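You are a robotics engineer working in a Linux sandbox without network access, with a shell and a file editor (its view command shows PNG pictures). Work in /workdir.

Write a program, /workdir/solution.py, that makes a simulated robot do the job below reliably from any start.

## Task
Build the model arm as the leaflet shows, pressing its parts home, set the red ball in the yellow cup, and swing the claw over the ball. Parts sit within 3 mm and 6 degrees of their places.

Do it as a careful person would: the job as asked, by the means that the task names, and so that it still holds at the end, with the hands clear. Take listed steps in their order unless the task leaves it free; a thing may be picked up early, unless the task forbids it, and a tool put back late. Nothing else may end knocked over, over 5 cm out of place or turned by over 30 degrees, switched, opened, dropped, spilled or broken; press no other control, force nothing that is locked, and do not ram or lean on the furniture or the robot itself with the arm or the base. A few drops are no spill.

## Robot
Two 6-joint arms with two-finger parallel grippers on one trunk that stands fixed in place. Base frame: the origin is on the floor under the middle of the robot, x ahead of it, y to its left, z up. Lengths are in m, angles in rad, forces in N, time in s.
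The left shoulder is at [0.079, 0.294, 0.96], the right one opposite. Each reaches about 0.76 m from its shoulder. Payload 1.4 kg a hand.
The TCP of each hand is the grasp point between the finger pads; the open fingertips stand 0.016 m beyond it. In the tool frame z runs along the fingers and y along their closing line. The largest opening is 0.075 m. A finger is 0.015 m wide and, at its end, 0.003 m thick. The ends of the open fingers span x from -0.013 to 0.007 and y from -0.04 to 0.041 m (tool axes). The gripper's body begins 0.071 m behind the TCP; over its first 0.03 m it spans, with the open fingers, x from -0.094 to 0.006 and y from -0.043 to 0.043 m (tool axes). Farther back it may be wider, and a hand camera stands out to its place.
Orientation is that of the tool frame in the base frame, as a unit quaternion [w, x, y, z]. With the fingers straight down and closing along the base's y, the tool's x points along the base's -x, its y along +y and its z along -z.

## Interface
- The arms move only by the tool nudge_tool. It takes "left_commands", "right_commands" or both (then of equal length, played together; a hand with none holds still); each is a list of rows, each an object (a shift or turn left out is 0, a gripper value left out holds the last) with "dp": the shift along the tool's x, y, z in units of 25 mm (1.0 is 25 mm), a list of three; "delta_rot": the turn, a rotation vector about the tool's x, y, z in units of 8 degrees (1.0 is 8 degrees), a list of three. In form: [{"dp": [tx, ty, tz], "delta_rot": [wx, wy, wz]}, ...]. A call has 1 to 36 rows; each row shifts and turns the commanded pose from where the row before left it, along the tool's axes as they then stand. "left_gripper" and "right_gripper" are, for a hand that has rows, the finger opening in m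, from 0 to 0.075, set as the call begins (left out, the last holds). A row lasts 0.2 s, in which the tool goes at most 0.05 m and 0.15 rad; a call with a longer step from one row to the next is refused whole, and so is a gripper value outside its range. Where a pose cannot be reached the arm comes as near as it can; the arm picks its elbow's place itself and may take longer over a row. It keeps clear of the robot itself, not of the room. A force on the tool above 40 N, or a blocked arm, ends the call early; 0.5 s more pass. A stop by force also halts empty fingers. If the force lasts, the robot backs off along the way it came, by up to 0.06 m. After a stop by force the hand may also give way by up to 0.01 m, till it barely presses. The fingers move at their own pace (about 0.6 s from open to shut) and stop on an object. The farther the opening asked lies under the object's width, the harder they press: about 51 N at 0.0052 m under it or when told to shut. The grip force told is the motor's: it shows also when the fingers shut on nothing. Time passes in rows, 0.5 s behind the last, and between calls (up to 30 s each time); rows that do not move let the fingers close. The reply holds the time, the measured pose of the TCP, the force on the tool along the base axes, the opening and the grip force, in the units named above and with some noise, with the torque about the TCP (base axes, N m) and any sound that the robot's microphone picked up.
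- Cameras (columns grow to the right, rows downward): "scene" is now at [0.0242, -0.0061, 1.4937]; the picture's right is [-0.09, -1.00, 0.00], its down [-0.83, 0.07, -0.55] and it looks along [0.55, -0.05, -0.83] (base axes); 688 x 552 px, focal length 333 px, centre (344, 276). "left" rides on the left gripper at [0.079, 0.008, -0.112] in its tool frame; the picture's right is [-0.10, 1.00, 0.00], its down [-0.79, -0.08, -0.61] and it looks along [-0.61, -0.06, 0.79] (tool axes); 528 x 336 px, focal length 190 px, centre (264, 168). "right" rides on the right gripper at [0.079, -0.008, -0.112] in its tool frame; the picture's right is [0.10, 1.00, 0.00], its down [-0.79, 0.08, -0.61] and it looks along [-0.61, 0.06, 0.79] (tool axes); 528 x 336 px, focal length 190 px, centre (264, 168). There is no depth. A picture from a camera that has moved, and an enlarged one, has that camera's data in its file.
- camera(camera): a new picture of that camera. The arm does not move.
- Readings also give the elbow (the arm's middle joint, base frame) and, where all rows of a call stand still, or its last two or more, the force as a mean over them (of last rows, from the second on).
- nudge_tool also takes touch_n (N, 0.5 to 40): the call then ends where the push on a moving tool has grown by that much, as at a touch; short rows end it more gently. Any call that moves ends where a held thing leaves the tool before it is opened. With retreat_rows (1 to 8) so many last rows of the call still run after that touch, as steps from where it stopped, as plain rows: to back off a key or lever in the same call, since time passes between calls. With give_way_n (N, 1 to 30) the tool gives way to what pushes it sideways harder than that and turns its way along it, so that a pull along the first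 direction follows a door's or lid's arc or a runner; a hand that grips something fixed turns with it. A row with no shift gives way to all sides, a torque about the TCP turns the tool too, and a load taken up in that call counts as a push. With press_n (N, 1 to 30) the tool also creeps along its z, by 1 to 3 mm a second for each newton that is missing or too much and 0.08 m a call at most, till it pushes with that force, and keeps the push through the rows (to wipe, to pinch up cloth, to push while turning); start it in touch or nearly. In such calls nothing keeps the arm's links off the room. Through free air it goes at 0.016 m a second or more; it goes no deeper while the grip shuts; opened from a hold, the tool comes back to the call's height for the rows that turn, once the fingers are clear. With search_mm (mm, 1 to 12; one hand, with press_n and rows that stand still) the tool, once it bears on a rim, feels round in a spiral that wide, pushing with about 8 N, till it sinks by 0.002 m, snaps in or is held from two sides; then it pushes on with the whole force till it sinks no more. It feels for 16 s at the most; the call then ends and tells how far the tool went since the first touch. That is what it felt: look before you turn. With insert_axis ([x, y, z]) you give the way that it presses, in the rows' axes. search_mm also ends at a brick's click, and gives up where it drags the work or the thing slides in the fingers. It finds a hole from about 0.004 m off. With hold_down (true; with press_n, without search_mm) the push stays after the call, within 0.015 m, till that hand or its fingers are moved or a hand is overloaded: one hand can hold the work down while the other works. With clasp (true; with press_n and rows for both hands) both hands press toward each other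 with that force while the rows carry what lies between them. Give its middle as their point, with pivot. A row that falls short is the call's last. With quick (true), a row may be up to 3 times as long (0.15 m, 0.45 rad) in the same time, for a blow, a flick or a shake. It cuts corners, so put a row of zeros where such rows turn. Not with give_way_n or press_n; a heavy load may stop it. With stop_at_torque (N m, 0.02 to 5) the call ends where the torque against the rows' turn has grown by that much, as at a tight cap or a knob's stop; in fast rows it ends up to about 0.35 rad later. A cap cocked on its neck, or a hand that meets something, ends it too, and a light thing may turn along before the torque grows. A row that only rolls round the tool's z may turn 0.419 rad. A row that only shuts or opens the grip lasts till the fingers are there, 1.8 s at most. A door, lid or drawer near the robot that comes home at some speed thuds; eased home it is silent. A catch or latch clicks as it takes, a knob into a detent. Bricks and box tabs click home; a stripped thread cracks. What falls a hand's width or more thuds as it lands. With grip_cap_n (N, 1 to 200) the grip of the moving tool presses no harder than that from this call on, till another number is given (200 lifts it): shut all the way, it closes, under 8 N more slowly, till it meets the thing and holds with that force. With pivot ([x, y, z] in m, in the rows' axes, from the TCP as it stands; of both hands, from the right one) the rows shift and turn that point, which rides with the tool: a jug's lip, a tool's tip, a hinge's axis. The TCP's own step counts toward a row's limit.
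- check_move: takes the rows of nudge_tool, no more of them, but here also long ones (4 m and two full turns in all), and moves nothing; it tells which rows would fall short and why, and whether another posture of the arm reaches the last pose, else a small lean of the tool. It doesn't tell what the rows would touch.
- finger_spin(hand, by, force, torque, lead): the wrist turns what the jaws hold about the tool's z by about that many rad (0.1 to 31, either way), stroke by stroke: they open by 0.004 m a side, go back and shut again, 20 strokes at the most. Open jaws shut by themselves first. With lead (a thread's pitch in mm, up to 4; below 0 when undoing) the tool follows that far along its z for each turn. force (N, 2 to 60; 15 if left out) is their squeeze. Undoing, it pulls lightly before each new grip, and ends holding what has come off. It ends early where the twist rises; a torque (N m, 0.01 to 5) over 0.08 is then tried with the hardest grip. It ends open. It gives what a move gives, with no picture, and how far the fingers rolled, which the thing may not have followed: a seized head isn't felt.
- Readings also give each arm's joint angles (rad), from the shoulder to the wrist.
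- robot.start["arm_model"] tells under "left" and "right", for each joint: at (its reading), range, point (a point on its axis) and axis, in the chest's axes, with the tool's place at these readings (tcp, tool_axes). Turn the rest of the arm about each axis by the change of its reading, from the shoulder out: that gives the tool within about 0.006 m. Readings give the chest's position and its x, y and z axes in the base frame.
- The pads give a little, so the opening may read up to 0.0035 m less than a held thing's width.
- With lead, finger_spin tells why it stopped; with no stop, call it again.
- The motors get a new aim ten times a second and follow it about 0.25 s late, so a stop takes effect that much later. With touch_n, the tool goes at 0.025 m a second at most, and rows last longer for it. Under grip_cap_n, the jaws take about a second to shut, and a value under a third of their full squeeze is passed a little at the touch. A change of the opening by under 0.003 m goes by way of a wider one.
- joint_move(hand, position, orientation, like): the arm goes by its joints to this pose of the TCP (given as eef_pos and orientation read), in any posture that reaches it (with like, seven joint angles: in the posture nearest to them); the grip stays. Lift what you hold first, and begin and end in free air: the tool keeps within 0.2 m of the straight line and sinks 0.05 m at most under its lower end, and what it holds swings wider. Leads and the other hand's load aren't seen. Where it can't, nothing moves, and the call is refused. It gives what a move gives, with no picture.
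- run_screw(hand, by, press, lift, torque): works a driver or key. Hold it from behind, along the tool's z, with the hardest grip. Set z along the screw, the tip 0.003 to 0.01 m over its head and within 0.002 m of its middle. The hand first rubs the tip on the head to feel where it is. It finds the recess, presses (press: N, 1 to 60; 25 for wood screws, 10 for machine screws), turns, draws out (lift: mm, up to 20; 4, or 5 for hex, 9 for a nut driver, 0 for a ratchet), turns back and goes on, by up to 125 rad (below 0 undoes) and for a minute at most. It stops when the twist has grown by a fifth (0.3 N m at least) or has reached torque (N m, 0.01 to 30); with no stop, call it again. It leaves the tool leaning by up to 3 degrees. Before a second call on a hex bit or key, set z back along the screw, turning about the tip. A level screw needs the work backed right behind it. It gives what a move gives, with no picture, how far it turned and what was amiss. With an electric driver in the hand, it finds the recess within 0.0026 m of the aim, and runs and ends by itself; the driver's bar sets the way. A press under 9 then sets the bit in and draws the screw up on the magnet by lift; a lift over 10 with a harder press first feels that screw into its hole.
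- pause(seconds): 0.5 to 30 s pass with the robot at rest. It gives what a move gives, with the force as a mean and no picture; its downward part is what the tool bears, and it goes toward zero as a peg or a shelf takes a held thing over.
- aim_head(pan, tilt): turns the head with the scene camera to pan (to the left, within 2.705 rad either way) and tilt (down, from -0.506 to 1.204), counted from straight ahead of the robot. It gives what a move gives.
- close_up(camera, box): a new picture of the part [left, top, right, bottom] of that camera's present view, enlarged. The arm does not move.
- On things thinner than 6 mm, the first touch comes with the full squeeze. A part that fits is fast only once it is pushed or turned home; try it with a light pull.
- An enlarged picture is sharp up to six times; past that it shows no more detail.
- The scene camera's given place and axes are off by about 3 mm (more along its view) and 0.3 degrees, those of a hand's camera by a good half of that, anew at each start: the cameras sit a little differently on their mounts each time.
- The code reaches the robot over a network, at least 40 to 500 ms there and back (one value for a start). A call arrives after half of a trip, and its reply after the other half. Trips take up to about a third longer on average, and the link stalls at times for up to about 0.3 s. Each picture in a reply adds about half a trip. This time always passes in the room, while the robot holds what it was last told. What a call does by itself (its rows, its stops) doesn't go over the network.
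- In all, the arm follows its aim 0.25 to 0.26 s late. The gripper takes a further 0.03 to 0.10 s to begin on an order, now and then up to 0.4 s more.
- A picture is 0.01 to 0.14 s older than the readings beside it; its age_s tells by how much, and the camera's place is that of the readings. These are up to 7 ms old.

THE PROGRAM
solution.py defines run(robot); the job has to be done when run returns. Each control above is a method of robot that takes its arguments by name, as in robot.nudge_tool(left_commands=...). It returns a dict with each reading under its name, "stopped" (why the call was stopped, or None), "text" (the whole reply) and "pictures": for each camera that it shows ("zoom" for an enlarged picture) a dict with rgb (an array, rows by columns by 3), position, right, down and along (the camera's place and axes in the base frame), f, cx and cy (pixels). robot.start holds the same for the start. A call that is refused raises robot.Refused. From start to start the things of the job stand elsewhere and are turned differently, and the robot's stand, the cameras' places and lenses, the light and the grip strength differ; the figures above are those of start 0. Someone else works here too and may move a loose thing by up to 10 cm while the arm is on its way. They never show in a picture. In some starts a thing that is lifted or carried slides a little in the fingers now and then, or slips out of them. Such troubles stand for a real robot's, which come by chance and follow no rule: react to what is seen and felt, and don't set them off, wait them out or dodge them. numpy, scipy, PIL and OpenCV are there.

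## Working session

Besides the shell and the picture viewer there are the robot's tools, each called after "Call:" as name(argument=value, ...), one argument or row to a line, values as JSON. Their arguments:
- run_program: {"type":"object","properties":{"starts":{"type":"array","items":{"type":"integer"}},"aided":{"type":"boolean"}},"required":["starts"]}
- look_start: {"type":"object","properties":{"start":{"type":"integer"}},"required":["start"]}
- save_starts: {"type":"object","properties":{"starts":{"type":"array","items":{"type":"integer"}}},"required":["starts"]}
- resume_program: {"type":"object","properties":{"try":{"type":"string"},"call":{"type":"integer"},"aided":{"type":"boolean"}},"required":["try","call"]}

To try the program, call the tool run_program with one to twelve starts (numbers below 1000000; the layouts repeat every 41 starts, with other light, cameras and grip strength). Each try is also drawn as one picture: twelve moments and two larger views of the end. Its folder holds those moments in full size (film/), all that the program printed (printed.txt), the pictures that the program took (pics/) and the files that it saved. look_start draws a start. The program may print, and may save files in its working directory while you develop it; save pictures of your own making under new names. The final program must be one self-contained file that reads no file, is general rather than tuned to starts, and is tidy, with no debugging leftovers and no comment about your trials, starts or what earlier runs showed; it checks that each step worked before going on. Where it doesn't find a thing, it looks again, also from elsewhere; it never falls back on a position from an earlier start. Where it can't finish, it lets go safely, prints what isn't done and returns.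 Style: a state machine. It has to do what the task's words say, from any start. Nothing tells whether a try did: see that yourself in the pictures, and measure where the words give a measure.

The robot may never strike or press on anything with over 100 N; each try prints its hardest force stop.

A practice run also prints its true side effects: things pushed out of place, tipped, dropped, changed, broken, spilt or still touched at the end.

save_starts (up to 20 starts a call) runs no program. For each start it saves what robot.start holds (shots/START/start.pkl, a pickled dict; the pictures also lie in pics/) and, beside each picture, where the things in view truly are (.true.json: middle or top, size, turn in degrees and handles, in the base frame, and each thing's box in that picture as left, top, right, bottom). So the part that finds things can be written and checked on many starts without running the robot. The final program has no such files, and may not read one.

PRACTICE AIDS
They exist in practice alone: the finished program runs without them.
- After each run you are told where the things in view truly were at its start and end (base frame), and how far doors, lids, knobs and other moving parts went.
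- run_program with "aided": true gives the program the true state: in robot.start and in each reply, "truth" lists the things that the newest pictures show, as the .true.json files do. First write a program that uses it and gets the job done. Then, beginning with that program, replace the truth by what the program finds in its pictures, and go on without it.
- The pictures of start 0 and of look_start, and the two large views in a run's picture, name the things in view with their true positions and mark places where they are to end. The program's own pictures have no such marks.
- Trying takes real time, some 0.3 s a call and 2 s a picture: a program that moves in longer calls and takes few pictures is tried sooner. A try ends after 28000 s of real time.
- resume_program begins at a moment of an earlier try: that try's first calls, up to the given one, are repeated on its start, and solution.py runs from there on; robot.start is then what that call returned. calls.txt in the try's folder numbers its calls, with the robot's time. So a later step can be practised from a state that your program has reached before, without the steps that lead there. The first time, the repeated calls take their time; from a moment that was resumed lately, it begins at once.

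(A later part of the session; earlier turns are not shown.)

```bash
cd /workdir; cat src/d_vision.py src/e_kinematics.py
```

```text
# ---------------------------------------------------------------------------------------------
# Vision: matching the edges of shapes with the edges in a picture
# ---------------------------------------------------------------------------------------------

class View:
    """A picture with its camera; T is the camera's pose."""

    def __init__(self, picture):
        self.rgb = np.asarray(picture["rgb"], np.uint8)
        axes = np.array([picture["right"], picture["down"], picture["along"]], float).T
        left, _, right = np.linalg.svd(axes)
        self.T = pose(picture["position"], left @ right)
        self.f = picture["f"]
        self.centre = np.array([picture["cx"], picture["cy"]]) - 0.5
        self.size = np.array(self.rgb.shape[1::-1])

    @property
    def eye(self):
        return self.T[:3, 3]

    def project(self, points):
        local = (points - self.eye) @ self.T[:3, :3]
        return self.centre + self.f * local[..., :2] / np.maximum(local[..., 2:], 1e-3)

    def rays(self, pixels):
        flat = (pixels - self.centre) / self.f
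        return unit(np.concatenate([flat, np.ones_like(flat[..., :1])], -1)) @ self.T[:3, :3].T

    def on_plane(self, pixels, height):
        rays = self.rays(np.asarray(pixels, float))
        return self.eye + rays * (height - self.eye[2]) / np.minimum(rays[..., 2:], -1e-3)

    def inside(self, pixels, margin=0):
        return ((pixels >= margin) & (pixels <= self.size - 1 - margin)).all(-1)

    def sample(self, pixels):
        """Colours at a two-dimensional array of pixels."""
        return cv2.remap(self.rgb, pixels.astype(np.float32), None, cv2.INTER_LINEAR,
                         borderMode=cv2.BORDER_REPLICATE).astype(np.float32)

    def cast(self, bodies, pixels):
        """Distance, colour and index of the body that each pixel should show."""
        rays = self.rays(pixels)
        depth, owner = np.full(len(rays), np.inf), np.full(len(rays), -1)
        colour = np.tile(np.array(DESK_COLOUR, float), (len(rays), 1))
        for index, body in enumerate(bodies):
            towards = body.middle - self.eye
            near = np.flatnonzero(towards @ towards - (rays @ towards) ** 2 < body.shape.radius ** 2)
            if len(near):
                reach, which = body.shape.cast(apply(inverse(body.T), self.eye), rays[near] @ body.T[:3, :3])
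                hit = reach < depth[near]
                depth[near[hit]], owner[near[hit]] = reach[hit], index
                colour[near[hit]] = np.array([s["colour"] for s in body.shape.solids])[which[hit]]
        return depth, colour, owner


class Outline:
    """The visible edge samples of some bodies, with the change of colour expected across each."""

    def __init__(self, view, bodies, others=(), most=900, clip=True):
        parts = []
        for index, body in enumerate(bodies):
            table, points, out, rim = body.shape.contour(apply(inverse(body.T), view.eye))
            parts.append(np.c_[apply(body.T, points), out @ body.T[:3, :3].T, rim, table[:, 12:],
                               np.full(len(rim), index), np.arange(len(rim))])
        rows = np.concatenate(parts)
        ahead = (rows[:, :3] - view.eye) @ view.T[:3, 2] > 0.03
        rows = rows[ahead & (view.inside(view.project(rows[:, :3]), 3) | (not clip))]
        if len(rows) > 2 * most:
            rows = rows[np.random.default_rng(0).permutation(len(rows))[:2 * most]]
        points, out, rim, mark = rows[:, :3], rows[:, 3:6], rows[:, 6] > 0, rows[:, 8] == MARK
        pixels = view.project(points)
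        normals = unit(view.project(points + 1e-4 * out) - pixels)
        reach = np.linalg.norm(points - view.eye, axis=1)
        aside = np.clip(0.9 * MM * view.f / reach, 1.5, 4)[:, None] * normals
        depth, colour, owner = view.cast(list(bodies) + list(others), np.r_[pixels - aside, pixels + aside])
        depth, colour, owner = depth.reshape(2, -1), colour.reshape(2, -1, 3), owner.reshape(2, -1)
        slack = np.where(mark, 6 * MM, 3.5 * MM + 2 * rows[:, 7])
        seen = (depth > reach - slack).all(0) & (owner[0] == rows[:, 13])
        seen &= mark | (colour[0] == rows[:, 10:13]).all(1)
        seen &= ~mark | ((owner[1] == rows[:, 13]) & (colour[0] == colour[1]).all(1)
                         & (np.abs(depth.mean(0) - reach) < 0.7 * MM))
        change = np.log(colour[1] + 20) - np.log(rows[:, 10:13] + 20)
        size = np.linalg.norm(change, axis=1)
        flush = (size == 0) & (np.abs(depth[1] - reach) < slack)
        seen &= ~(flush & (rim | (rows[:, 7] > 2 * MM)))
        self.points, self.pixels, self.normals = points[seen], pixels[seen], normals[seen]
        self.body, self.row = rows[seen, 13].astype(int), rows[seen, 14].astype(int)
        self.signed = size[seen] > 0.62
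        self.change = unit(change[seen])
        self.weight = np.where(mark, 1.0, np.where(flush, 0.3, np.where(size > 0.62, 0.7, 0.4)))[seen]

    def __len__(self):
        return len(self.points)

    def candidates(self, view, reach):
        """Offsets and strengths of the best three edges on a short line across each sample."""
        steps = np.arange(-reach - 2, reach + 3)
        line = self.pixels[:, None] + steps[None, :, None] * self.normals[:, None]
        along = self.normals[:, None, ::-1] * (1, -1)
        profile = (view.sample(line - along) + view.sample(line) + view.sample(line + along)) / 3
        slope = profile[:, 2:] - profile[:, :-2]
        slope[:, 1:-1] = 0.25 * slope[:, :-2] + 0.5 * slope[:, 1:-1] + 0.25 * slope[:, 2:]
        score = np.where(self.signed[:, None], np.einsum("ijk,ik->ij", slope, self.change),
                         np.linalg.norm(slope, axis=2))
        before, here, after = score[:, :-2], score[:, 1:-1], score[:, 2:]
        contrast = here / (profile[:, 2:-2].mean(2) + 30)
        strength = np.where((here >= before) & (here > after), np.clip((contrast - 0.04) / 0.16, 0, 1), 0)
        offset = steps[2:-2] + np.clip((after - before) / (4 * here - 2 * before - 2 * after + 1e-6), -1, 1)
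        best = np.argsort(-strength * np.abs(contrast), axis=1)[:, :3]
        return np.take_along_axis(offset, best, 1), np.take_along_axis(strength, best, 1)

    def jacobian(self, view, centre):
        """Pixels that each sample moves along its normal for a twist about centre."""
        local = (self.points - view.eye) @ view.T[:3, :3]
        pull = np.c_[self.normals, -(self.normals * local[:, :2]).sum(1) / local[:, 2]]
        pull = (pull * view.f / local[:, 2:]) @ view.T[:3, :3].T
        return np.c_[pull, np.cross(self.points - centre, pull)]


def spread(shift, turn, axes=np.eye(3)):
    """Information matrix of a pose known to shift (mm) and turn (degrees) along the given axes."""
    sigma = np.r_[np.broadcast_to(shift, 3) * MM, np.broadcast_to(turn, 3) * DEG]
    both = np.kron(np.eye(2), axes)
    return both @ np.diag(sigma ** -2.0) @ both.T


class Fit:
    """The motion that lays bodies onto their pictures, and how well they then match."""

    EDGE_NOISE = 2.0

    def __init__(self, views, bodies, others, centre, prior, reaches=(8, 4, 3), start=np.zeros(6)):
        self.step, self.centre = np.array(start, float), centre
        self.match, self.count, self.information = 0.0, 0, prior
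        self.matches = np.zeros(len(bodies))
        for reach in reaches:
            moved = [body.at(self.motion @ body.T) for body in bodies]
            lines = []
            for view in views:
                outline = Outline(view, moved, others)
                if len(outline):
                    lines.append((outline.jacobian(view, centre + self.step[:3]), outline.weight,
                                  outline.body, *outline.candidates(view, reach)))
            if not lines:
                self.match = 0.0
                return
            self.solve(prior, reach, *map(np.concatenate, zip(*lines)))

    def solve(self, prior, reach, jacobian, weight, body, offsets, strengths):
        change = np.zeros(6)
        for width in np.geomspace(max(reach / 2, 0.8), max(reach / 5, 0.8), 6):
            errors = offsets - (jacobian @ change)[:, None]
            belief = strengths * np.exp(-0.5 * (errors / width) ** 2)
            belief *= (weight / (belief.sum(1) + 0.2) / self.EDGE_NOISE ** 2)[:, None]
            self.information = prior + (jacobian.T * belief.sum(1)) @ jacobian
            change = change + np.linalg.solve(
                self.information, jacobian.T @ (belief * errors).sum(1) - prior @ (self.step + change))
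        self.step = np.r_[self.step[:3] + change[:3], rotvec(rot(change[3:]) @ rot(self.step[3:]))]
        found = weight * (strengths * (np.abs(offsets - (jacobian @ change)[:, None]) < 1.3)).max(1)
        self.match, self.count = found.sum() / weight.sum(), len(weight)
        self.counts = np.bincount(body, weight, len(self.matches))
        self.matches = np.bincount(body, found, len(self.matches)) / (self.counts + 1e-9)

    @property
    def motion(self):
        return twist(self.step, self.centre)


class EdgeMaps:
    """A reduced picture as maps of edge strength, one for each direction and sign."""

    def __init__(self, view, shrink, border):
        self.view, self.shrink, self.border = view, shrink, border
        small = cv2.GaussianBlur(view.rgb, (0, 0), 0.55 * shrink)[::shrink, ::shrink].astype(np.float32)
        level = cv2.blur(small.mean(2), (3, 3))[..., None] + 30
        across, down = (cv2.Sobel(small, cv2.CV_32F, *order) / (4 * level) for order in ((1, 0), (0, 1)))
        whole = np.sqrt((across ** 2 + down ** 2).sum(2)) + 1e-6
        strength = np.clip((whole - 0.04) / 0.2, 0, 1)
        maps = np.zeros((24, *whole.shape), np.float32)
        for index, angle in enumerate(np.arange(8) * np.pi / 8):
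            slope = across * np.float32(np.cos(angle)) + down * np.float32(np.sin(angle))
            response = strength * ((slope ** 2).sum(2) / whole ** 2) ** 4
            brighter = slope.sum(2) > 0
            for place, part in ((index, response * brighter), (index + 8, response * ~brighter),
                                (index + 16, response)):
                maps[place] = cv2.blur(cv2.dilate(part, np.ones((2, 2))), (2, 2), anchor=(0, 0))
        clutter = maps[16:].mean(0)
        maps[:16] -= 0.5 * clutter
        maps[16:] -= clutter
        self.maps = np.pad((maps * 100).astype(np.int8), ((0, 0), (border, border), (border, border)))

    def scores(self, pixels, normals, polarity, weight, radius):
        """Mean edge strength under the samples, for each shift of up to radius cells."""
        angle = np.rint(np.arctan2(normals[:, 1], normals[:, 0]) * 8 / np.pi).astype(int)
        channel = np.where(polarity == 0, 16 + angle % 8, (angle + 8 * (polarity < 0)) % 16)
        windows = np.lib.stride_tricks.sliding_window_view(self.maps, (2 * radius + 1,) * 2, (1, 2))
        cells = np.rint(pixels / self.shrink).astype(int) + self.border - radius
        ok = ((cells >= 0) & (cells < windows.shape[2:0:-1])).all(1)
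        picked = windows[channel[ok], cells[ok, 1], cells[ok, 0]]
        return np.einsum("i,ijk->jk", (weight[ok] / weight.sum() / 100).astype(np.float32), picked)


def polarity_of(outline):
    brighter = outline.change.sum(1)
    return np.where(outline.signed & (np.abs(brighter) > 1), np.sign(brighter), 0)


def search_turn(view, bodies, others, angle):
    """The turn about the eye, of up to angle, under which the bodies best meet the picture."""
    outline = Outline(view, bodies, others, most=400)
    if len(outline) < 10:
        return np.zeros(3)
    shrink = max(2, int(angle * view.f / 16))
    radius = int(angle * view.f / shrink) + 1
    maps = EdgeMaps(view, shrink, 2 * radius)
    sight = unit(unit(outline.points - view.eye).mean(0))
    cells = np.arange(-radius, radius + 1) / radius
    bias = 1 - 0.1 * (cells[:, None] ** 2 + cells ** 2)
    best = (-1.0, None, None)
    for roll in np.linspace(-angle, angle, 2 * int(angle / (2 * DEG)) + 1):
        pixels = view.project(apply(twist(np.r_[0, 0, 0, sight * roll], view.eye), outline.points))
        scores = maps.scores(pixels, outline.normals, polarity_of(outline), outline.weight, radius) * bias
        row, column = np.unravel_index(scores.argmax(), scores.shape)
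        if scores.max() > best[0]:
            best = (scores.max(), roll, np.array([column - radius, row - radius]) * shrink)
    moved = view.rays(view.project(view.eye + sight) + best[2])
    return np.cross(sight, moved) + sight * best[1]


# ---------------------------------------------------------------------------------------------
# Kinematics of one arm: turn, shoulder, elbow, wrist pitch, wrist yaw, roll
# ---------------------------------------------------------------------------------------------

class Chain:
    """The six moving joints of an arm, taken from the robot's own description."""

    def __init__(self, start, hand):
        model = start["arm_model"][hand]
        chest = EZ * start["chest position"][2]
        axes, points, limits, T = [], [], [], np.eye(4)
        for axis, point, angle, limit in zip(model["axis"], model["point"], model["at"], model["range"]):
            if any(axis):
                axis, point = unit(np.array(axis)), chest + point
                axes.append(np.round(T[:3, :3] @ axis))
                points.append(apply(T, point))
                limits.append(limit)
                T = T @ twist(np.r_[0, 0, 0, -angle * axis], point)
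        self.axes, self.points, self.limits = np.array(axes), np.array(points), np.array(limits)
        self.home = pose(apply(T, chest + model["tcp"]), np.round(T[:3, :3] @ np.array(model["tool_axes"]).T))
        self.wrist = apply(inverse(self.home), (self.points[5, 0], *self.points[4, 1:]))
        self.lengths = np.diff(self.points[1:5, 2])
        self.forearm = self.points[3] - self.points[2]

    def frames(self, q):
        """The motion of each link away from where it is with all joints at zero."""
        frames = [np.eye(4)]
        for axis, point, angle in zip(self.axes, self.points, q):
            turn = rot(axis * angle)
            frames.append(frames[-1] @ pose(point - turn @ point, turn))
        return frames

    def forward(self, q):
        return self.frames(q)[-1] @ self.home

    def jacobian(self, q, point=None):
        frames = self.frames(q)
        point = apply(frames[-1], self.home[:3, 3]) if point is None else point
        axes = np.array([T[:3, :3] @ axis for T, axis in zip(frames, self.axes)])
        pivots = np.array([apply(T, pivot) for T, pivot in zip(frames, self.points)])
        return np.r_[np.cross(axes, point - pivots).T, axes.T]

    def solve(self, T):
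        """Elbow-up joint angles for one or many poses, and the room (rad) left to the nearest limit."""
        along = T[..., :3, 2]
        wrist = T[..., :3, :3] @ self.wrist + T[..., :3, 3] - self.points[0]
        heading = np.arctan2(wrist[..., 1], wrist[..., 0])
        cos, sin = np.cos(heading), np.sin(heading)
        outward, sideways = along[..., 0] * cos + along[..., 1] * sin, along[..., 1] * cos - along[..., 0] * sin
        pitch = np.arctan2(-outward, -along[..., 2]) + np.pi
        shoulder = self.points[1] - self.points[0]
        ahead = np.hypot(wrist[..., 0], wrist[..., 1]) - shoulder[0] - self.lengths[2] * np.sin(pitch)
        up = wrist[..., 2] - shoulder[2] - self.lengths[2] * np.cos(pitch)
        upper, lower = self.lengths[0], norm(self.forearm)
        stretch = (ahead ** 2 + up ** 2 - upper ** 2 - lower ** 2) / (2 * upper * lower)
        bend = np.arccos(np.clip(stretch, -1, 1))
        lift = np.arctan2(ahead, up) - np.arctan2(lower * np.sin(bend), upper + lower * np.cos(bend))
        elbow = bend - np.arctan2(self.forearm[0], self.forearm[2])
        hinge = np.stack([cos * np.cos(pitch), sin * np.cos(pitch), -np.sin(pitch)], -1)
        side = self.home[1, 2]
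        roll = np.arctan2(-(hinge * T[..., :3, 1]).sum(-1), (hinge * T[..., :3, 0]).sum(-1))
        q = np.stack([heading * self.axes[0, 2], lift, elbow, pitch - lift - elbow,
                      np.arccos(np.clip(side * sideways, -1, 1)), roll * side * self.axes[5, 1]], -1)
        room = np.minimum(q - self.limits[:, 0], self.limits[:, 1] - q).min(-1)
        room = np.minimum(room, np.minimum(bend - 0.3, np.sin(q[..., 4]) - 0.3))
        return q, np.where(stretch > 1, -stretch, room)
```

```bash
cd /workdir; cat src/f_arm.py src/g_world.py
```

```text
# ---------------------------------------------------------------------------------------------
# One arm: soft joints with friction, whose true angles differ from their readings
# ---------------------------------------------------------------------------------------------

class Trouble(Exception):
    """A step did not go as expected; the text says what was seen or felt."""


class Arm:
    STIFFNESS = np.array([80, 80, 80, 10, 10, 10.0])
    LASTING_ERROR = np.array([0.8, 1.0, 1.0, 2.0, 2.0, 2.0]) * DEG
    PASSING_ERROR = np.array([0.3, 0.4, 0.5, 1.0, 1.0, 1.0]) * DEG
    PLAY = np.array([1.5, 1.0, 1.0, 3.0, 3.0, 3.0]) * 1e-3

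    def __init__(self, robot, hand):
        self.robot, self.hand = robot, hand
        self.chain = Chain(robot.start, hand)
        self.error = np.zeros(12)
        self.doubt = np.diag(np.r_[self.LASTING_ERROR, self.PASSING_ERROR] ** 2)
        self.sag = np.array([0, -6, 0, 0, 0, 0]) * 1e-3
        self.band = np.array([6.5, 26, 17, 20, 20, 15]) * 1e-3
        self.read = None
        self.take(robot.start)
        self.aim = self.read.copy()
        self.camera = View(robot.start["pictures"][hand])
        self.mount = inverse(self.chain.forward(self.read)) @ self.camera.T
        self.load, self.grip = None, None

    def take(self, reply):
        w, *axis = reply[self.hand + "_orientation"]
        turn = rot(unit(np.array(axis, float)) * 2 * np.arctan2(norm(axis), w))
        self.note(pose(reply[self.hand + "_eef_pos"], turn))
        self.reply, self.opening = reply, reply[self.hand + "_width"]

    def note(self, T):
        """Note the pose that is read. The passing part of the joint error fades with the way gone."""
        read = self.chain.solve(T)[0]
        if self.read is not None:
            way = norm(read - self.read)
            keep = np.repeat([1.0, np.exp(-way)], 6)
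            fresh = (1 - keep[6:] ** 2) * self.PASSING_ERROR ** 2 + min(way / 0.02, 1) * self.PLAY ** 2
            self.error = keep * self.error
            self.doubt = keep[:, None] * self.doubt * keep + np.diag(np.r_[np.zeros(6), fresh])
        self.read = read

    @property
    def offset(self):
        return self.error[:6] + self.error[6:]

    @property
    def q(self):
        return self.read + self.offset

    @property
    def T(self):
        return self.chain.forward(self.q)

    @property
    def held(self):
        return self.load.at(self.T @ self.grip)

    def sensitivity(self, point):
        return np.tile(self.chain.jacobian(self.q, point), 2)

    def scatter(self, point):
        """Covariance of the hand's pose, as a twist about point."""
        slope = self.sensitivity(point)
        return slope @ self.doubt @ slope.T + np.linalg.inv(spread(0.2, 0.05))

    def correct(self, point, step, covariance):
        """Take in that the hand was seen displaced by a twist about point."""
        scatter = self.scatter(point)
        gain = self.doubt @ self.sensitivity(point).T @ np.linalg.inv(scatter)
        self.error = self.error + gain @ step
        self.doubt = self.doubt - gain @ (scatter - covariance) @ gain.T

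    def picture(self, box):
        view = View(self.robot.close_up(camera=self.hand, box=box.tolist())["pictures"]["zoom"])
        mount = inverse(self.chain.forward(self.read)) @ view.T
        if norm(gap(self.mount, mount) * (1, 1, 1, 0.15, 0.15, 0.15)) < 1 * MM:
            self.mount = between(self.mount, mount, 0.2)
        self.note(view.T @ inverse(self.mount))
        view.T = self.T @ self.mount
        return view

    def send(self, aims, opening=None, **options):
        """Play the poses of these joint aims, one row each."""
        rows, last = [], self.chain.forward(self.aim)
        for aim in aims:
            start, end = last, self.chain.forward(aim)
            step = gap(start, end)
            count = int(max(norm(step[:3]) / 0.045, norm(step[3:]) / 0.14)) + 1
            for share in np.arange(1, count + 1) / count:
                here = between(start, end, share)
                local = inverse(last) @ here
                rows.append({"dp": (local[:3, 3] / 0.025).tolist(),
                             "delta_rot": (rotvec(local[:3, :3]) / (8 * DEG)).tolist()})
                last = here
        if opening is not None:
            options[self.hand + "_gripper"] = float(np.clip(opening, 0, 0.075))
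        self.aim = aims[-1]
        for first in range(0, len(rows), 36):
            self.take(self.robot.nudge_tool(**{self.hand + "_commands": rows[first:first + 36]}, **options))
            if self.reply["stopped"]:
                self.aim = self.read + self.sag
                break
        return self.reply["stopped"]

    def bounded(self, aim):
        """The aim, drawn back to where the arm can follow it."""
        aim = np.clip(aim, self.chain.limits[:, 0] + 0.01, self.chain.limits[:, 1] - 0.01)
        aim[2] = max(aim[2], 0.42)
        return aim

    def follow(self, path, opening=None, torque=np.zeros(6), free=True):
        """Go through true joint angles, leading each joint by its friction."""
        begin = last = self.read
        side = np.clip((self.aim - self.read - self.sag) / self.band, -1, 1)
        run, aims = np.zeros(6), []
        for goal in np.array(path) - self.offset:
            move = goal - last
            run = np.where(run * move > 0, run + move, move)
            side = np.where(move == 0, 0, np.clip(side + move / 0.001, -1, 1))
            aims.append(self.bounded(goal + self.sag + self.band * side + torque / self.STIFFNESS))
            last = goal
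        stopped = self.send(aims + aims[-1:], opening)
        if stopped:
            raise Trouble(f"the {self.hand} arm was stopped: {stopped}")
        if free:
            slid = (np.abs(side) == 1) & (np.abs(self.read - begin) > 0.004) & (np.abs(run) > 0.004)
            self.sag += slid * 0.7 * (self.aim - self.read - self.sag - self.band * side)

    def line(self, goal, speed=0.012):
        """Joint angles along the straight line to a pose."""
        start = self.T
        step = gap(start, goal)
        count = int(max(norm(step[:3]) / speed, norm(step[3:]) / (6 * speed))) + 1
        path, room = self.chain.solve(np.array([between(start, goal, (i + 1) / count) for i in range(count)]))
        if room[-1] < -0.02:
            raise Trouble(f"the {self.hand} arm cannot reach that far")
        return path

    def go(self, goal, speed=0.012, opening=None):
        self.follow(self.line(goal, speed), opening)

    def trim(self, goal, point, within, tries=4):
        """Bring a point that rides with the tool to where the goal pose has it.

        Shoulder and elbow move in jerks, so small errors are left to the other joints.
        """
        local = apply(inverse(self.T), point)
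        for _ in range(tries):
            here = apply(self.T, local)
            miss = np.r_[apply(goal, local) - here, gap(self.T, goal)[3:]] / within
            if np.abs(miss).max() < 1:
                return True
            slope = self.chain.jacobian(self.q, here) / within[:, None]
            best = None
            for shoulder, elbow in itertools.product((False, True), repeat=2):
                used = np.array([True, shoulder, elbow, True, True, True])
                move = np.zeros(6)
                move[used] = np.linalg.lstsq(slope[:, used], miss, rcond=None)[0]
                jerks = np.array([0, shoulder, elbow, 0, 0, 0]) * np.where(np.abs(move) < 0.012, 0.008, 0.002)
                cost = ((miss - slope @ move) ** 2).sum() + 0.1 * ((slope * jerks) ** 2).sum()
                if best is None or cost < best[0]:
                    best = (cost, move)
            self.follow([self.q + np.where(np.abs(best[1]) < 0.0005, 0, best[1])])
        return False

    def set_fingers(self, opening, **options):
        self.send([self.bounded(self.read + self.sag)] * 4, opening, **options)

    def jump(self, q):
        """Go by the joints through free air, which also tells exactly what the arm is aiming at."""
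        T = self.chain.forward(q)
        turn = rotvec(T[:3, :3])
        orientation = np.r_[np.cos(norm(turn) / 2), unit(turn) * np.sin(norm(turn) / 2)]
        self.take(self.robot.joint_move(hand=self.hand, position=T[:3, 3].tolist(), orientation=orientation.tolist()))
        self.aim = np.array(q, float)
# ---------------------------------------------------------------------------------------------
# What is known of the desk
# ---------------------------------------------------------------------------------------------

class World:
    """The desk's height, the things that lie loose on it, and the model as far as it is built."""

    def __init__(self):
        self.floor = 0.74
        self.loose = []
        self.model = {}

    def bodies(self, without=None):
        return [body for body in self.loose + list(self.model.values()) if body is not without]

    def scene(self, without=None, extra=()):
        return Scene(self.bodies(without) + list(extra), self.floor)

    def tower(self):
        """The turntable and all that turns with it."""
        names = ["turntable"]
        for step in STEPS:
            if step.parent in names and step.name in self.model:
                names.append(step.name)
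        return [self.model[name] for name in names]

    def turn_tower(self, motion):
        for body in self.tower():
            body.T = motion @ body.T
```

```bash
cd /workdir; cat src/i_plan.py src/j_skills.py; cat dev/e11.py dev/trace.py dev/vis.py dev/truthworld.py
```

```text
# ---------------------------------------------------------------------------------------------
# Planning: clearance, grasps and ways through the air
# ---------------------------------------------------------------------------------------------

class Scene:
    """Obstacles above a floor, kept as one table of planes."""

    FAR = 0.04

    def __init__(self, bodies, floor, over=-np.inf):
        self.floor, self.planes, spheres = floor, [], []
        for body in bodies:
            for solid in body.shape.solids:
                if apply(body.T, solid["corners"])[:, 2].max() + solid["fillet"] > over:
                    normals = solid["normals"] @ body.T[:3, :3].T
                    self.planes.append(np.c_[normals, solid["offsets"] + normals @ body.T[:3, 3]])
                    spheres.append([*apply(body.T, solid["middle"]), solid["radius"]])
        self.spheres = np.array(spheres).reshape(-1, 4)
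        skins = [np.c_[apply(body.T, body.shape.skin[:, :3]), body.shape.skin[:, 3]] for body in bodies]
        self.skin = np.concatenate(skins + [np.zeros((0, 4))])
        self.skin = self.skin[self.skin[:, 2] + self.skin[:, 3] > over]

    def distance(self, points, radii=0.0):
        """Least distance of some small spheres from the obstacles."""
        middle = points.mean(0)
        span = np.linalg.norm(points - middle, axis=1).max() + np.max(radii) + self.FAR
        near = np.flatnonzero(np.linalg.norm(self.spheres[:, :3] - middle, axis=1) < self.spheres[:, 3] + span)
        least = min(self.FAR, (points[:, 2] - radii).min() - self.floor)
        if len(near):
            planes = np.concatenate([self.planes[i] for i in near])
            firsts = np.cumsum([0] + [len(self.planes[i]) for i in near[:-1]])
            heights = np.maximum.reduceat(planes[:, :3] @ points.T - planes[:, 3:], firsts)
            least = min(least, (heights - radii).min())
        return least

    def clearance(self, body):
        least = self.distance(apply(body.T, body.shape.skin[:, :3]), body.shape.skin[:, 3])
        near = self.skin[((self.skin[:, :3] - body.middle) ** 2).sum(1) < (body.shape.radius + 0.03) ** 2]
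        if len(near):
            least = min(least, (body.shape.distance(apply(inverse(body.T), near[:, :3])) - near[:, 3]).min())
        return least

    def hand_clearance(self, T, opening):
        """Clearance of a gripper, with more allowed for the parts far from its fingertips."""
        return min(self.clearance(body) - allowance
                   for body, allowance in zip(gripper(T, opening), (0, 0, 4 * MM, 6 * MM)))

    def arm_clearance(self, chain, q):
        frames = chain.frames(q)
        elbow, pitch, yaw = (apply(frames[i], chain.points[i]) for i in (2, 3, 4))
        return self.distance(np.r_[np.linspace(elbow, pitch, 5), [yaw]], 0.05)


def outer(T, share=1.0):
    """The pose from which a grasp is approached."""
    T = T.copy()
    T[..., :3, 3] += share * (0.02 * EZ - 0.03 * T[..., :3, 2])
    return T


def reach_cost(chain, poses, rise):
    """Cost of working at each pose, by the room that the joints have left there and above."""
    raised = poses.copy()
    raised[..., 2, 3] += rise
    room = chain.solve(np.array([poses, raised, outer(poses)]))[1].min(0)
    return np.where(room > 0.06, 3 * np.maximum(1 - room / 0.3, 0) ** 2, np.inf)


def squeeze_cost(clearance):
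    return np.inf if clearance < 1 * MM else 4 * max(1 - clearance / (7 * MM), 0) ** 2


class Hold:
    """A grasp of a part that lies at a pose, with what it costs an arm there."""

    LEANS = (0, -12, 12)

    def __init__(self, arm, grasp, part, cost, lean=0):
        self.arm, self.grasp, self.part, self.cost, self.lean = arm, grasp, part, cost, lean
        self.gape = None

    @staticmethod
    def tool(part, grasp, lean=0):
        """A tool that leans sideways squares the part to its pads as it shuts."""
        return part @ grasp @ pose(turn=rot(EX * lean * DEG))

    @property
    def T(self):
        return self.tool(self.part, self.grasp.T, self.lean)

    def check(self, scene, itself, gaps):
        """Add the cost of passing the obstacles, for the best of the gaps beside the part."""
        raised, best = shifted(self.T, 2.5 * MM * EZ), np.inf
        for spare, price in gaps:
            gape = min(self.grasp.width + 2 * spare, 0.075)
            cost = price + squeeze_cost(scene.hand_clearance(raised, gape))
            if cost < best:
                cost = price + max(cost - price, *(squeeze_cost(scene.hand_clearance(outer(raised, share), gape))
                                                   for share in (0.4, 1.0)))
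            if cost < best and itself.hand_clearance(self.T, gape) > 1 * MM:
                best, self.gape = cost, gape
            if best <= gaps[-1][1]:
                break
        free = scene.arm_clearance(self.arm.chain, self.arm.chain.solve(self.T)[0]) > 5 * MM
        self.cost += best if free else np.inf
        return self


PICK_GAPS = [(9 * MM, 0.0), (5 * MM, 0.8)]
DROP_GAPS = [(5 * MM, 0.0), (3 * MM, 0.5)]


def holds(arm, kind, T, scene, choice, picking, rise=12 * MM):
    """For each grasp of the choice that works on a part at T, the best hold."""
    itself = Scene([Body("", kind.shape, T)], -np.inf)
    ways = [(T @ turn, lean) for turn in kind.turns
            for lean in (Hold.LEANS if picking and len(kind.turns) == 1 else (0,))]
    found = {}
    for grasp in choice:
        poses = np.array([Hold.tool(part, grasp.T, lean) for part, lean in ways])
        costs = reach_cost(arm.chain, poses, rise) + [abs(lean) / 8 for _, lean in ways]
        costs += np.where(poses[:, 2, 2] > -0.45, np.inf, 0.1 * np.abs(arm.chain.solve(poses)[0][:, 5]))
        for index in np.argsort(costs):
            if costs[index] >= (found[grasp].cost - 0.2 if grasp in found else np.inf):
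                break
            hold = Hold(arm, grasp, ways[index][0], costs[index], ways[index][1])
            hold.check(scene, itself, PICK_GAPS if picking else DROP_GAPS)
            if hold.cost < (found[grasp].cost if grasp in found else np.inf):
                found[grasp] = hold
    return found


def eased(corners, stride=0.085):
    """Joint angles along a chain of straight legs, with a gentle start and end."""
    corners = np.array(corners)
    lengths = np.abs(np.diff(corners, axis=0) * (1, 1, 1, 0.7, 0.7, 0.65)).max(1) + 1e-9
    marks = np.r_[0, np.cumsum(lengths)]
    count = int(marks[-1] / stride) + 3
    pace = np.minimum(np.minimum(np.arange(count), np.arange(count)[::-1]) + 1, 3.0)
    stops = np.cumsum(pace) / pace.sum() * marks[-1]
    return np.array([np.interp(stops, marks, corners[:, joint]) for joint in range(6)]).T


def way(arm, goal, scene):
    """A path of joint angles to the goal on which the arm and its load keep clear of the scene."""
    def clearance(q):
        T = arm.chain.forward(q)
        least = min(scene.hand_clearance(T, arm.opening), scene.arm_clearance(arm.chain, q))
        return min(least, scene.clearance(arm.load.at(T @ arm.grip))) if arm.load else least

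    def lifted(q, by):
        return np.clip(q + by, arm.chain.limits[:, 0] + 0.08, arm.chain.limits[:, 1] - 0.08)

    lifts = np.array([(0, 0, 0, 0, 0, 0), (0, -0.12, 0, 0.06, 0, 0), (0, -0.28, 0.08, 0.1, 0, 0),
                      (0, -0.5, 0.22, 0.15, 0, 0), (0, -0.8, 0.45, 0.15, 0, 0)])
    ends = np.array([arm.q, goal])
    at_ends = np.array([clearance(q) for q in ends]) - 1 * MM
    best = (-np.inf, None)
    for first, second in sorted(itertools.product(range(len(lifts)), repeat=2), key=sum):
        corners = [arm.q, lifted(arm.q, lifts[first]), lifted(goal, lifts[second]), goal]
        samples, worst = eased(corners, 0.05), np.inf
        for q in samples[np.argsort(np.arange(len(samples)) % 5)]:
            wanted = min(0.025, *(at_ends + 0.05 * np.linalg.norm(ends - q, axis=1)))
            worst = min(worst, clearance(q) - wanted)
            if worst <= best[0]:
                break
        if worst > best[0]:
            best = (worst, corners)
        if worst >= 0:
            break
    if best[0] < -0.02:
        raise Trouble(f"there is no free way for the {arm.hand} arm")
    return eased(best[1])
# ---------------------------------------------------------------------------------------------
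# What a hand can do
# ---------------------------------------------------------------------------------------------

PARKED = np.array([-1.02, 0.31, 1.51, 1.33, 1.57, -1.02])
ROUGH = np.r_[2.0 * MM, 2.0 * MM, 2.0 * MM, 3 * DEG, 3 * DEG, 3 * DEG]
FINE = np.r_[0.4 * MM, 0.4 * MM, 2.0 * MM, 1.5 * DEG, 1.5 * DEG, 0.6 * DEG]


def skin(body):
    return apply(body.T, body.shape.skin[:, :3])


class Hand(Arm):
    """An arm that sees and handles the things of a world."""

    def __init__(self, robot, hand, world):
        super().__init__(robot, hand)
        self.world = world
        self.parked = False

    def fingers(self):
        """What of the gripper can hide things from its camera."""
        return gripper(self.T, self.opening)[:3]

    def travel(self, goal, opening=None, extra=()):
        self.parked = False
        q = self.chain.solve(goal)[0] if goal.ndim == 2 else goal
        self.follow(way(self, q, self.world.scene(extra=extra)), opening)

    def park(self):
        if not self.parked:
            self.travel(PARKED)
            self.jump(PARKED)
            self.parked = True

    def look(self, points, margin=20 * MM):
        """A picture from the hand, enlarged to show the points."""
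        camera = self.camera
        camera.T = self.T @ self.mount
        pixels = np.clip(camera.project(points), 0, camera.size)
        margin = margin * camera.f / norm(points.mean(0) - camera.eye)
        share = np.clip(((np.ptp(pixels, axis=0) + 2 * margin) / camera.size).max(), 1 / 3, 0.85)
        size = share * camera.size
        corner = np.clip((pixels.min(0) + pixels.max(0) - size) / 2, 0, camera.size - size)
        return self.picture(np.r_[corner, corner + size])

    def find_self(self, view, bodies, centre):
        """Correct where the hand is taken to be, by known bodies in its picture. Gives the match."""
        others = self.fingers() + ([self.held] if self.load else [])
        scatter = self.scatter(centre)
        lever = centre - view.eye
        blur = 3 * np.sqrt(np.linalg.eigvalsh(scatter[:3, :3])[-1]) / norm(lever)
        prior = np.linalg.inv(scatter)
        fit = Fit([view], bodies, others, centre, prior, (12, 7, 4, 3))
        if blur * view.f > 14 and fit.match < 0.7:
            turn = search_turn(view, bodies, others, min(blur, 9 * DEG))
            second = Fit([view], bodies, others, centre, prior, (20, 12, 7, 4, 3), np.r_[np.cross(turn, lever), turn])
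            fit = max(fit, second, key=lambda f: f.match)
        if fit.match > 0.3:
            goal = inverse(fit.motion) @ self.T
            for covariance in (None, np.linalg.inv(fit.information)):
                move = goal @ inverse(self.T)
                self.correct(centre, np.r_[apply(move, centre) - centre, rotvec(move[:3, :3])],
                             self.scatter(centre) if covariance is None else covariance)
            view.T = self.T @ self.mount
        return fit.match

    def find_load(self, view, loose=1.0):
        """Correct how the load lies in the fingers. Gives the match."""
        T = self.T
        prior = spread(np.array([2, 1, 2]) * loose, np.array([1.5, 4, 1.5]) * loose, T[:3, :3])
        fit = Fit([view], [self.held], self.fingers() + self.world.bodies(), T[:3, 3], prior, (12, 7, 4, 3))
        self.grip = inverse(T) @ fit.motion @ T @ self.grip
        return fit.match

    def find_part(self, part):
        """Look at a loose part and its surroundings, and correct its pose."""
        view = self.look(skin(part), 35 * MM)
        self.find_self(view, self.world.bodies(), part.middle)
        others = self.fingers() + self.world.bodies(part)
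        fit = Fit([view], [part], others, part.middle, spread((3, 3, 0.3), (0.5, 0.5, 4)), (12, 7, 4, 3))
        if fit.match < 0.35:
            raise Trouble(f"the {part.name} is not where it was seen")
        part.T = fit.motion @ part.T

    def pick(self, part, hold):
        grasp = inverse(part.T) @ hold.T
        grip = inverse(hold.grasp.T) if len(KINDS[part.name].turns) > 1 else inverse(part.T) @ hold.part
        self.travel(outer(hold.T), hold.gape)
        self.find_part(part)
        self.go(outer(part.T @ grasp, 0.5))
        self.find_part(part)
        self.trim(outer(part.T @ grasp, 0.5), self.T[:3, 3], ROUGH * (0.5, 0.5, 3, 1, 1, 1))
        self.go(part.T @ grasp, 0.008)
        self.find_part(part)
        self.trim(part.T @ grasp, self.T[:3, 3], ROUGH * 0.7)
        self.set_fingers(0.0)
        if abs(self.opening - hold.grasp.width) > 5 * MM:
            raise Trouble(f"the fingers shut to {self.opening / MM:.0f} mm on the {part.name}")
        self.world.loose.remove(part)
        self.load, self.grip = part, inverse(hold.grasp.T)
        self.follow(np.r_[self.line(shifted(self.T, 12 * MM * EZ), 0.006)])
        self.go(outer(part.T @ grasp))

    def sight(self, step):
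        """Look at the load over its place; gives the pose that it is to take."""
        world = self.world
        parent = world.model[step.parent]
        seat = parent.T @ step.seat
        around = seat[:3, 3] + 0.035 * np.array([EX, -EX, EY, -EY])
        near = skin(self.held)
        view = self.look(np.r_[near[np.linalg.norm(near - self.T[:3, 3], axis=1) < 0.075], around])
        self.find_load(view)
        self.find_self(view, list(world.model.values()), seat[:3, 3])
        if step.parent != "base":
            fit = Fit([view], world.tower(), self.fingers() + [self.held], world.model["turntable"].T[:3, 3],
                      spread(0.01, (0.01, 0.01, 3)))
            world.turn_tower(fit.motion)
        return parent.T @ step.seat

    def press(self, goal, point, force, rows=3):
        """Lean toward a pose with a downward force on a point of the load."""
        torque = self.chain.jacobian(self.q, point)[:3].T @ (-force * EZ)
        self.follow([self.chain.solve(goal)[0]] * 1, torque=torque, free=False)
def run(robot):
    try: go(robot)
    finally: dump()
def go(robot):
    w=World(); H={h:Hand(robot,h,w) for h in('left','right')}
    for h in H.values(): h.jump(PARKED); h.parked=True
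    W=truth_bodies(robot.camera(camera='scene')['truth'])
    w.model={b.name:b for b in W if b.name in('base','turntable')}; w.loose=[b for b in W if b.name not in w.model]
    for st in STEPS[:5]:
        k=KINDS[st.kind]; part=[b for b in w.loose if b.name==st.kind][0]; seat=w.model[st.parent].T@st.seat; sc=w.scene(part); opts=[]
        for h in H.values():
            a=holds(h,k,part.T,sc,[g for g in k.holds if g.fits],True); b=holds(h,k,seat,sc,list(a),False,st.travel+.012)
            opts+=[(a[g].cost+b[g].cost+g.cost,a[g],b[g]) for g in b]
        if not opts: print(st.name,'no direct'); 
        if not opts and st.kind=='orange': return
        if not opts: continue
        c,a,b=min(opts,key=lambda o:o[0]); arm=a.arm; print('==',st.name,arm.hand,'%.1f'%c,'lean',a.lean,'tilt',np.degrees(np.arccos(-a.grasp.T[2,2])))
        for h in H.values():
            if h is not arm: h.park()
        arm.pick(part,a); print(' picked w',arm.opening,'off',arm.offset/DEG)
        turn=inverse(seat)@b.part
        arm.travel(shifted(b.T,(st.travel+.014)*EZ))
        for i in range(6):
            seat=arm.sight(st)@turn; goal=shifted(seat,(st.travel+.003)*EZ); m=gap(arm.held.T,goal); print(' miss',g6(m))
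            if i and (np.abs(m)<FINE*1.3).all(): break
            if abs(m[2])>.005: arm.go(goal@inverse(arm.grip),.006); print('  went',g6(gap(arm.held.T,goal)))
            ok=arm.trim(goal@inverse(arm.grip),arm.held.T[:3,3],FINE); print('  trim',ok,g6(gap(arm.held.T,goal)),arm.sag*1000)
        for f in (0,2,4,7,10,14,19,25):
            h=(arm.held.T[2,3]-seat[2,3]); arm.press(shifted(seat,max(h-.005,0)*EZ)@inverse(arm.grip),seat[:3,3],f)
            print(' F',f,g6(gap(seat,arm.held.T)),arm.reply[arm.hand+'_force'],heard(arm.reply))
            if 'click' in arm.reply['text']: break
        seat=arm.sight(st)@turn; print(' seen',g6(gap(seat,arm.held.T)))
        arm.set_fingers(b.gape); print(heard(arm.reply)); arm.load=None; part.T=seat; w.model[st.name]=part
        arm.go(outer(arm.T))
    for h in H.values(): h.park()
import pickle,time as _t
np.set_printoptions(precision=1,suppress=True,linewidth=220)
REC=[]; VERB=1
def g6(s): return '[%s | %s]'%(' '.join('%.1f'%x for x in s[:3]/MM),' '.join('%.1f'%x for x in s[3:]/DEG))
_fit=Fit.__init__
def _f(self,views,bodies,others,centre,prior,*a,**k):
    _fit(self,views,bodies,others,centre,prior,*a,**k)
    if hasattr(views[0],'no'):
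        VERB and print('   fit#%d'%views[0].no,bodies[0].name if len(bodies)==1 else len(bodies),g6(self.step),'m%.2f n%d'%(self.match,self.count))
        REC.append((views[0].no,views[0].T.copy(),[(b.name,self.motion@b.T) for b in bodies],[(b.name,b.T.copy()) for b in others],self.step))
Fit.__init__=_f
_pic=Arm.picture; NO=[0]; PICS=[]
def _p(self,box):
    v=_pic(self,box); v.no=NO[0]; NO[0]+=1; PICS.append((v.no,self.hand,self.read.copy(),self.aim.copy(),self.mount,v.f,v.centre,self.opening,self.reply['time'])); cv2.imwrite('v%03d.jpg'%v.no,v.rgb[:,:,::-1],[1,97]); return v
Arm.picture=_p
def dump(): pickle.dump((REC,PICS),open('rec.pkl','wb'))
def heard(r): return [l for l in r['text'].split('\n') if not l.startswith(('left','right','time','chest','head'))]
import sys,json,pickle,glob,os,time
for f in sorted(glob.glob('/workdir/src/[a-y]_*.py')): exec(compile(open(f).read(),f,'exec'))
sys.path.insert(0,'/workdir/dev')
from mont import mont
np.set_printoptions(precision=2,suppress=True,linewidth=200)
def load(fn):
    p=json.load(open(fn+'.json')); p['rgb']=cv2.imread(fn+'.png')[:,:,::-1].copy(); return View(p)
def draw(v,bodies,others=(),s=2,crop=None,im=None):
    o=Outline(v,bodies,others,most=4000)
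    im=cv2.resize(v.rgb[:,:,::-1],None,fx=s,fy=s,interpolation=cv2.INTER_CUBIC if s>=1 else cv2.INTER_AREA)
    for p,sg in zip(o.pixels,o.signed): cv2.circle(im,tuple(np.round(((p+.5)*s-.5)*16).astype(int)),14,(0,255,0) if sg else (255,0,255),-1,cv2.LINE_AA,4)
    if crop and len(o):
        a=np.maximum((o.pixels.min(0)-crop)*s,0).astype(int); b=((o.pixels.max(0)+crop)*s).astype(int); im=im[a[1]:b[1],a[0]:b[0]]
    return im
def sil(v,bodies,im,s=1):
    W,H=v.size; g=np.stack(np.meshgrid(np.arange(W),np.arange(H)),-1).reshape(-1,2).astype(float)
    o=v.cast(bodies,g)[2].reshape(H,W)
    for i in range(len(bodies)):
        for c in cv2.findContours((o==i).astype(np.uint8),cv2.RETR_LIST,1)[0]: cv2.polylines(im,[((c+.5)*s).astype(np.int32)],True,(0,255,255),1)
    return im
def mosaic(run):
    vs=[load(f[:-4]) for f in sorted(glob.glob(run+'/pics/*zoom.png'))[:8]]
    c=np.max([v.centre for v in vs],0); off=[np.rint(c-v.centre).astype(int) for v in vs]
    size=np.max(off,0)+vs[0].size; im=np.zeros((size[1],size[0],3),np.uint8)
    for v,o in zip(vs,off): im[o[1]:o[1]+v.size[1],o[0]:o[0]+v.size[0]]=v.rgb
    v=vs[0]; v.rgb=im; v.centre=c; v.size=size; return v
def truth(run):
    seen={}
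    for tr in pickle.load(open(run+'/truth.pkl','rb')):
        for t in tr:
            if 'key' not in t['name']: seen[(t['name'],tuple(t['centre']))]=t
    return list(seen.values())
def rd(r,h):
    from scipy.spatial.transform import Rotation
    w,x,y,z=r[h+'_orientation']; return pose(r[h+'_eef_pos'],Rotation.from_quat([x,y,z,w]).as_matrix())
TN={'arm base':'base','arm controller':'controller','arm leaflet':'leaflet','arm parts board':'board','ball cup':'cup','blue-hub motor':'blue','boom':'boom','claw jaw':'jaw','counterweight':'weight','green-hub motor':'green','orange-hub motor':'orange','red ball':'ball','slanted strut':'strut','turntable':'turntable'}
def bbox_mid(shape):
    k=shape.skin; return ((k[:,:3]-k[:,3:]).min(0)+(k[:,:3]+k[:,3:]).max(0))/2
def truth_bodies(things):
    out=[];seen=set()
    for t in things:
        n=TN.get(t['name'])
        if not n or (n,tuple(t['centre'])) in seen or n=='turntable': continue
        seen.add((n,tuple(t['centre']))); sh=KINDS[n].shape; R=rot(EZ*t['yaw']*DEG); c=np.array(t['centre'])
        if n=='jaw' and t['tilt']>30: R=R@rot(EY*t['tilt']*DEG)
        T=pose(c-R@bbox_mid(sh),R)
        if n=='ball': T=pose(c-EZ*.026)
        if n=='leaflet': T=pose((c[0]-.193/2,c[1],.74),R)
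        if n not in('jaw','leaflet'): T[2,3]=.74 if T[2,3]<.7425 else .745
        out.append(Body(n,sh,T))
        if n=='base': out.append(Body('turntable',KINDS['turntable'].shape,T@TURNTABLE_AXIS@flat_pose(0,0,0,55*DEG)))
    return out
```

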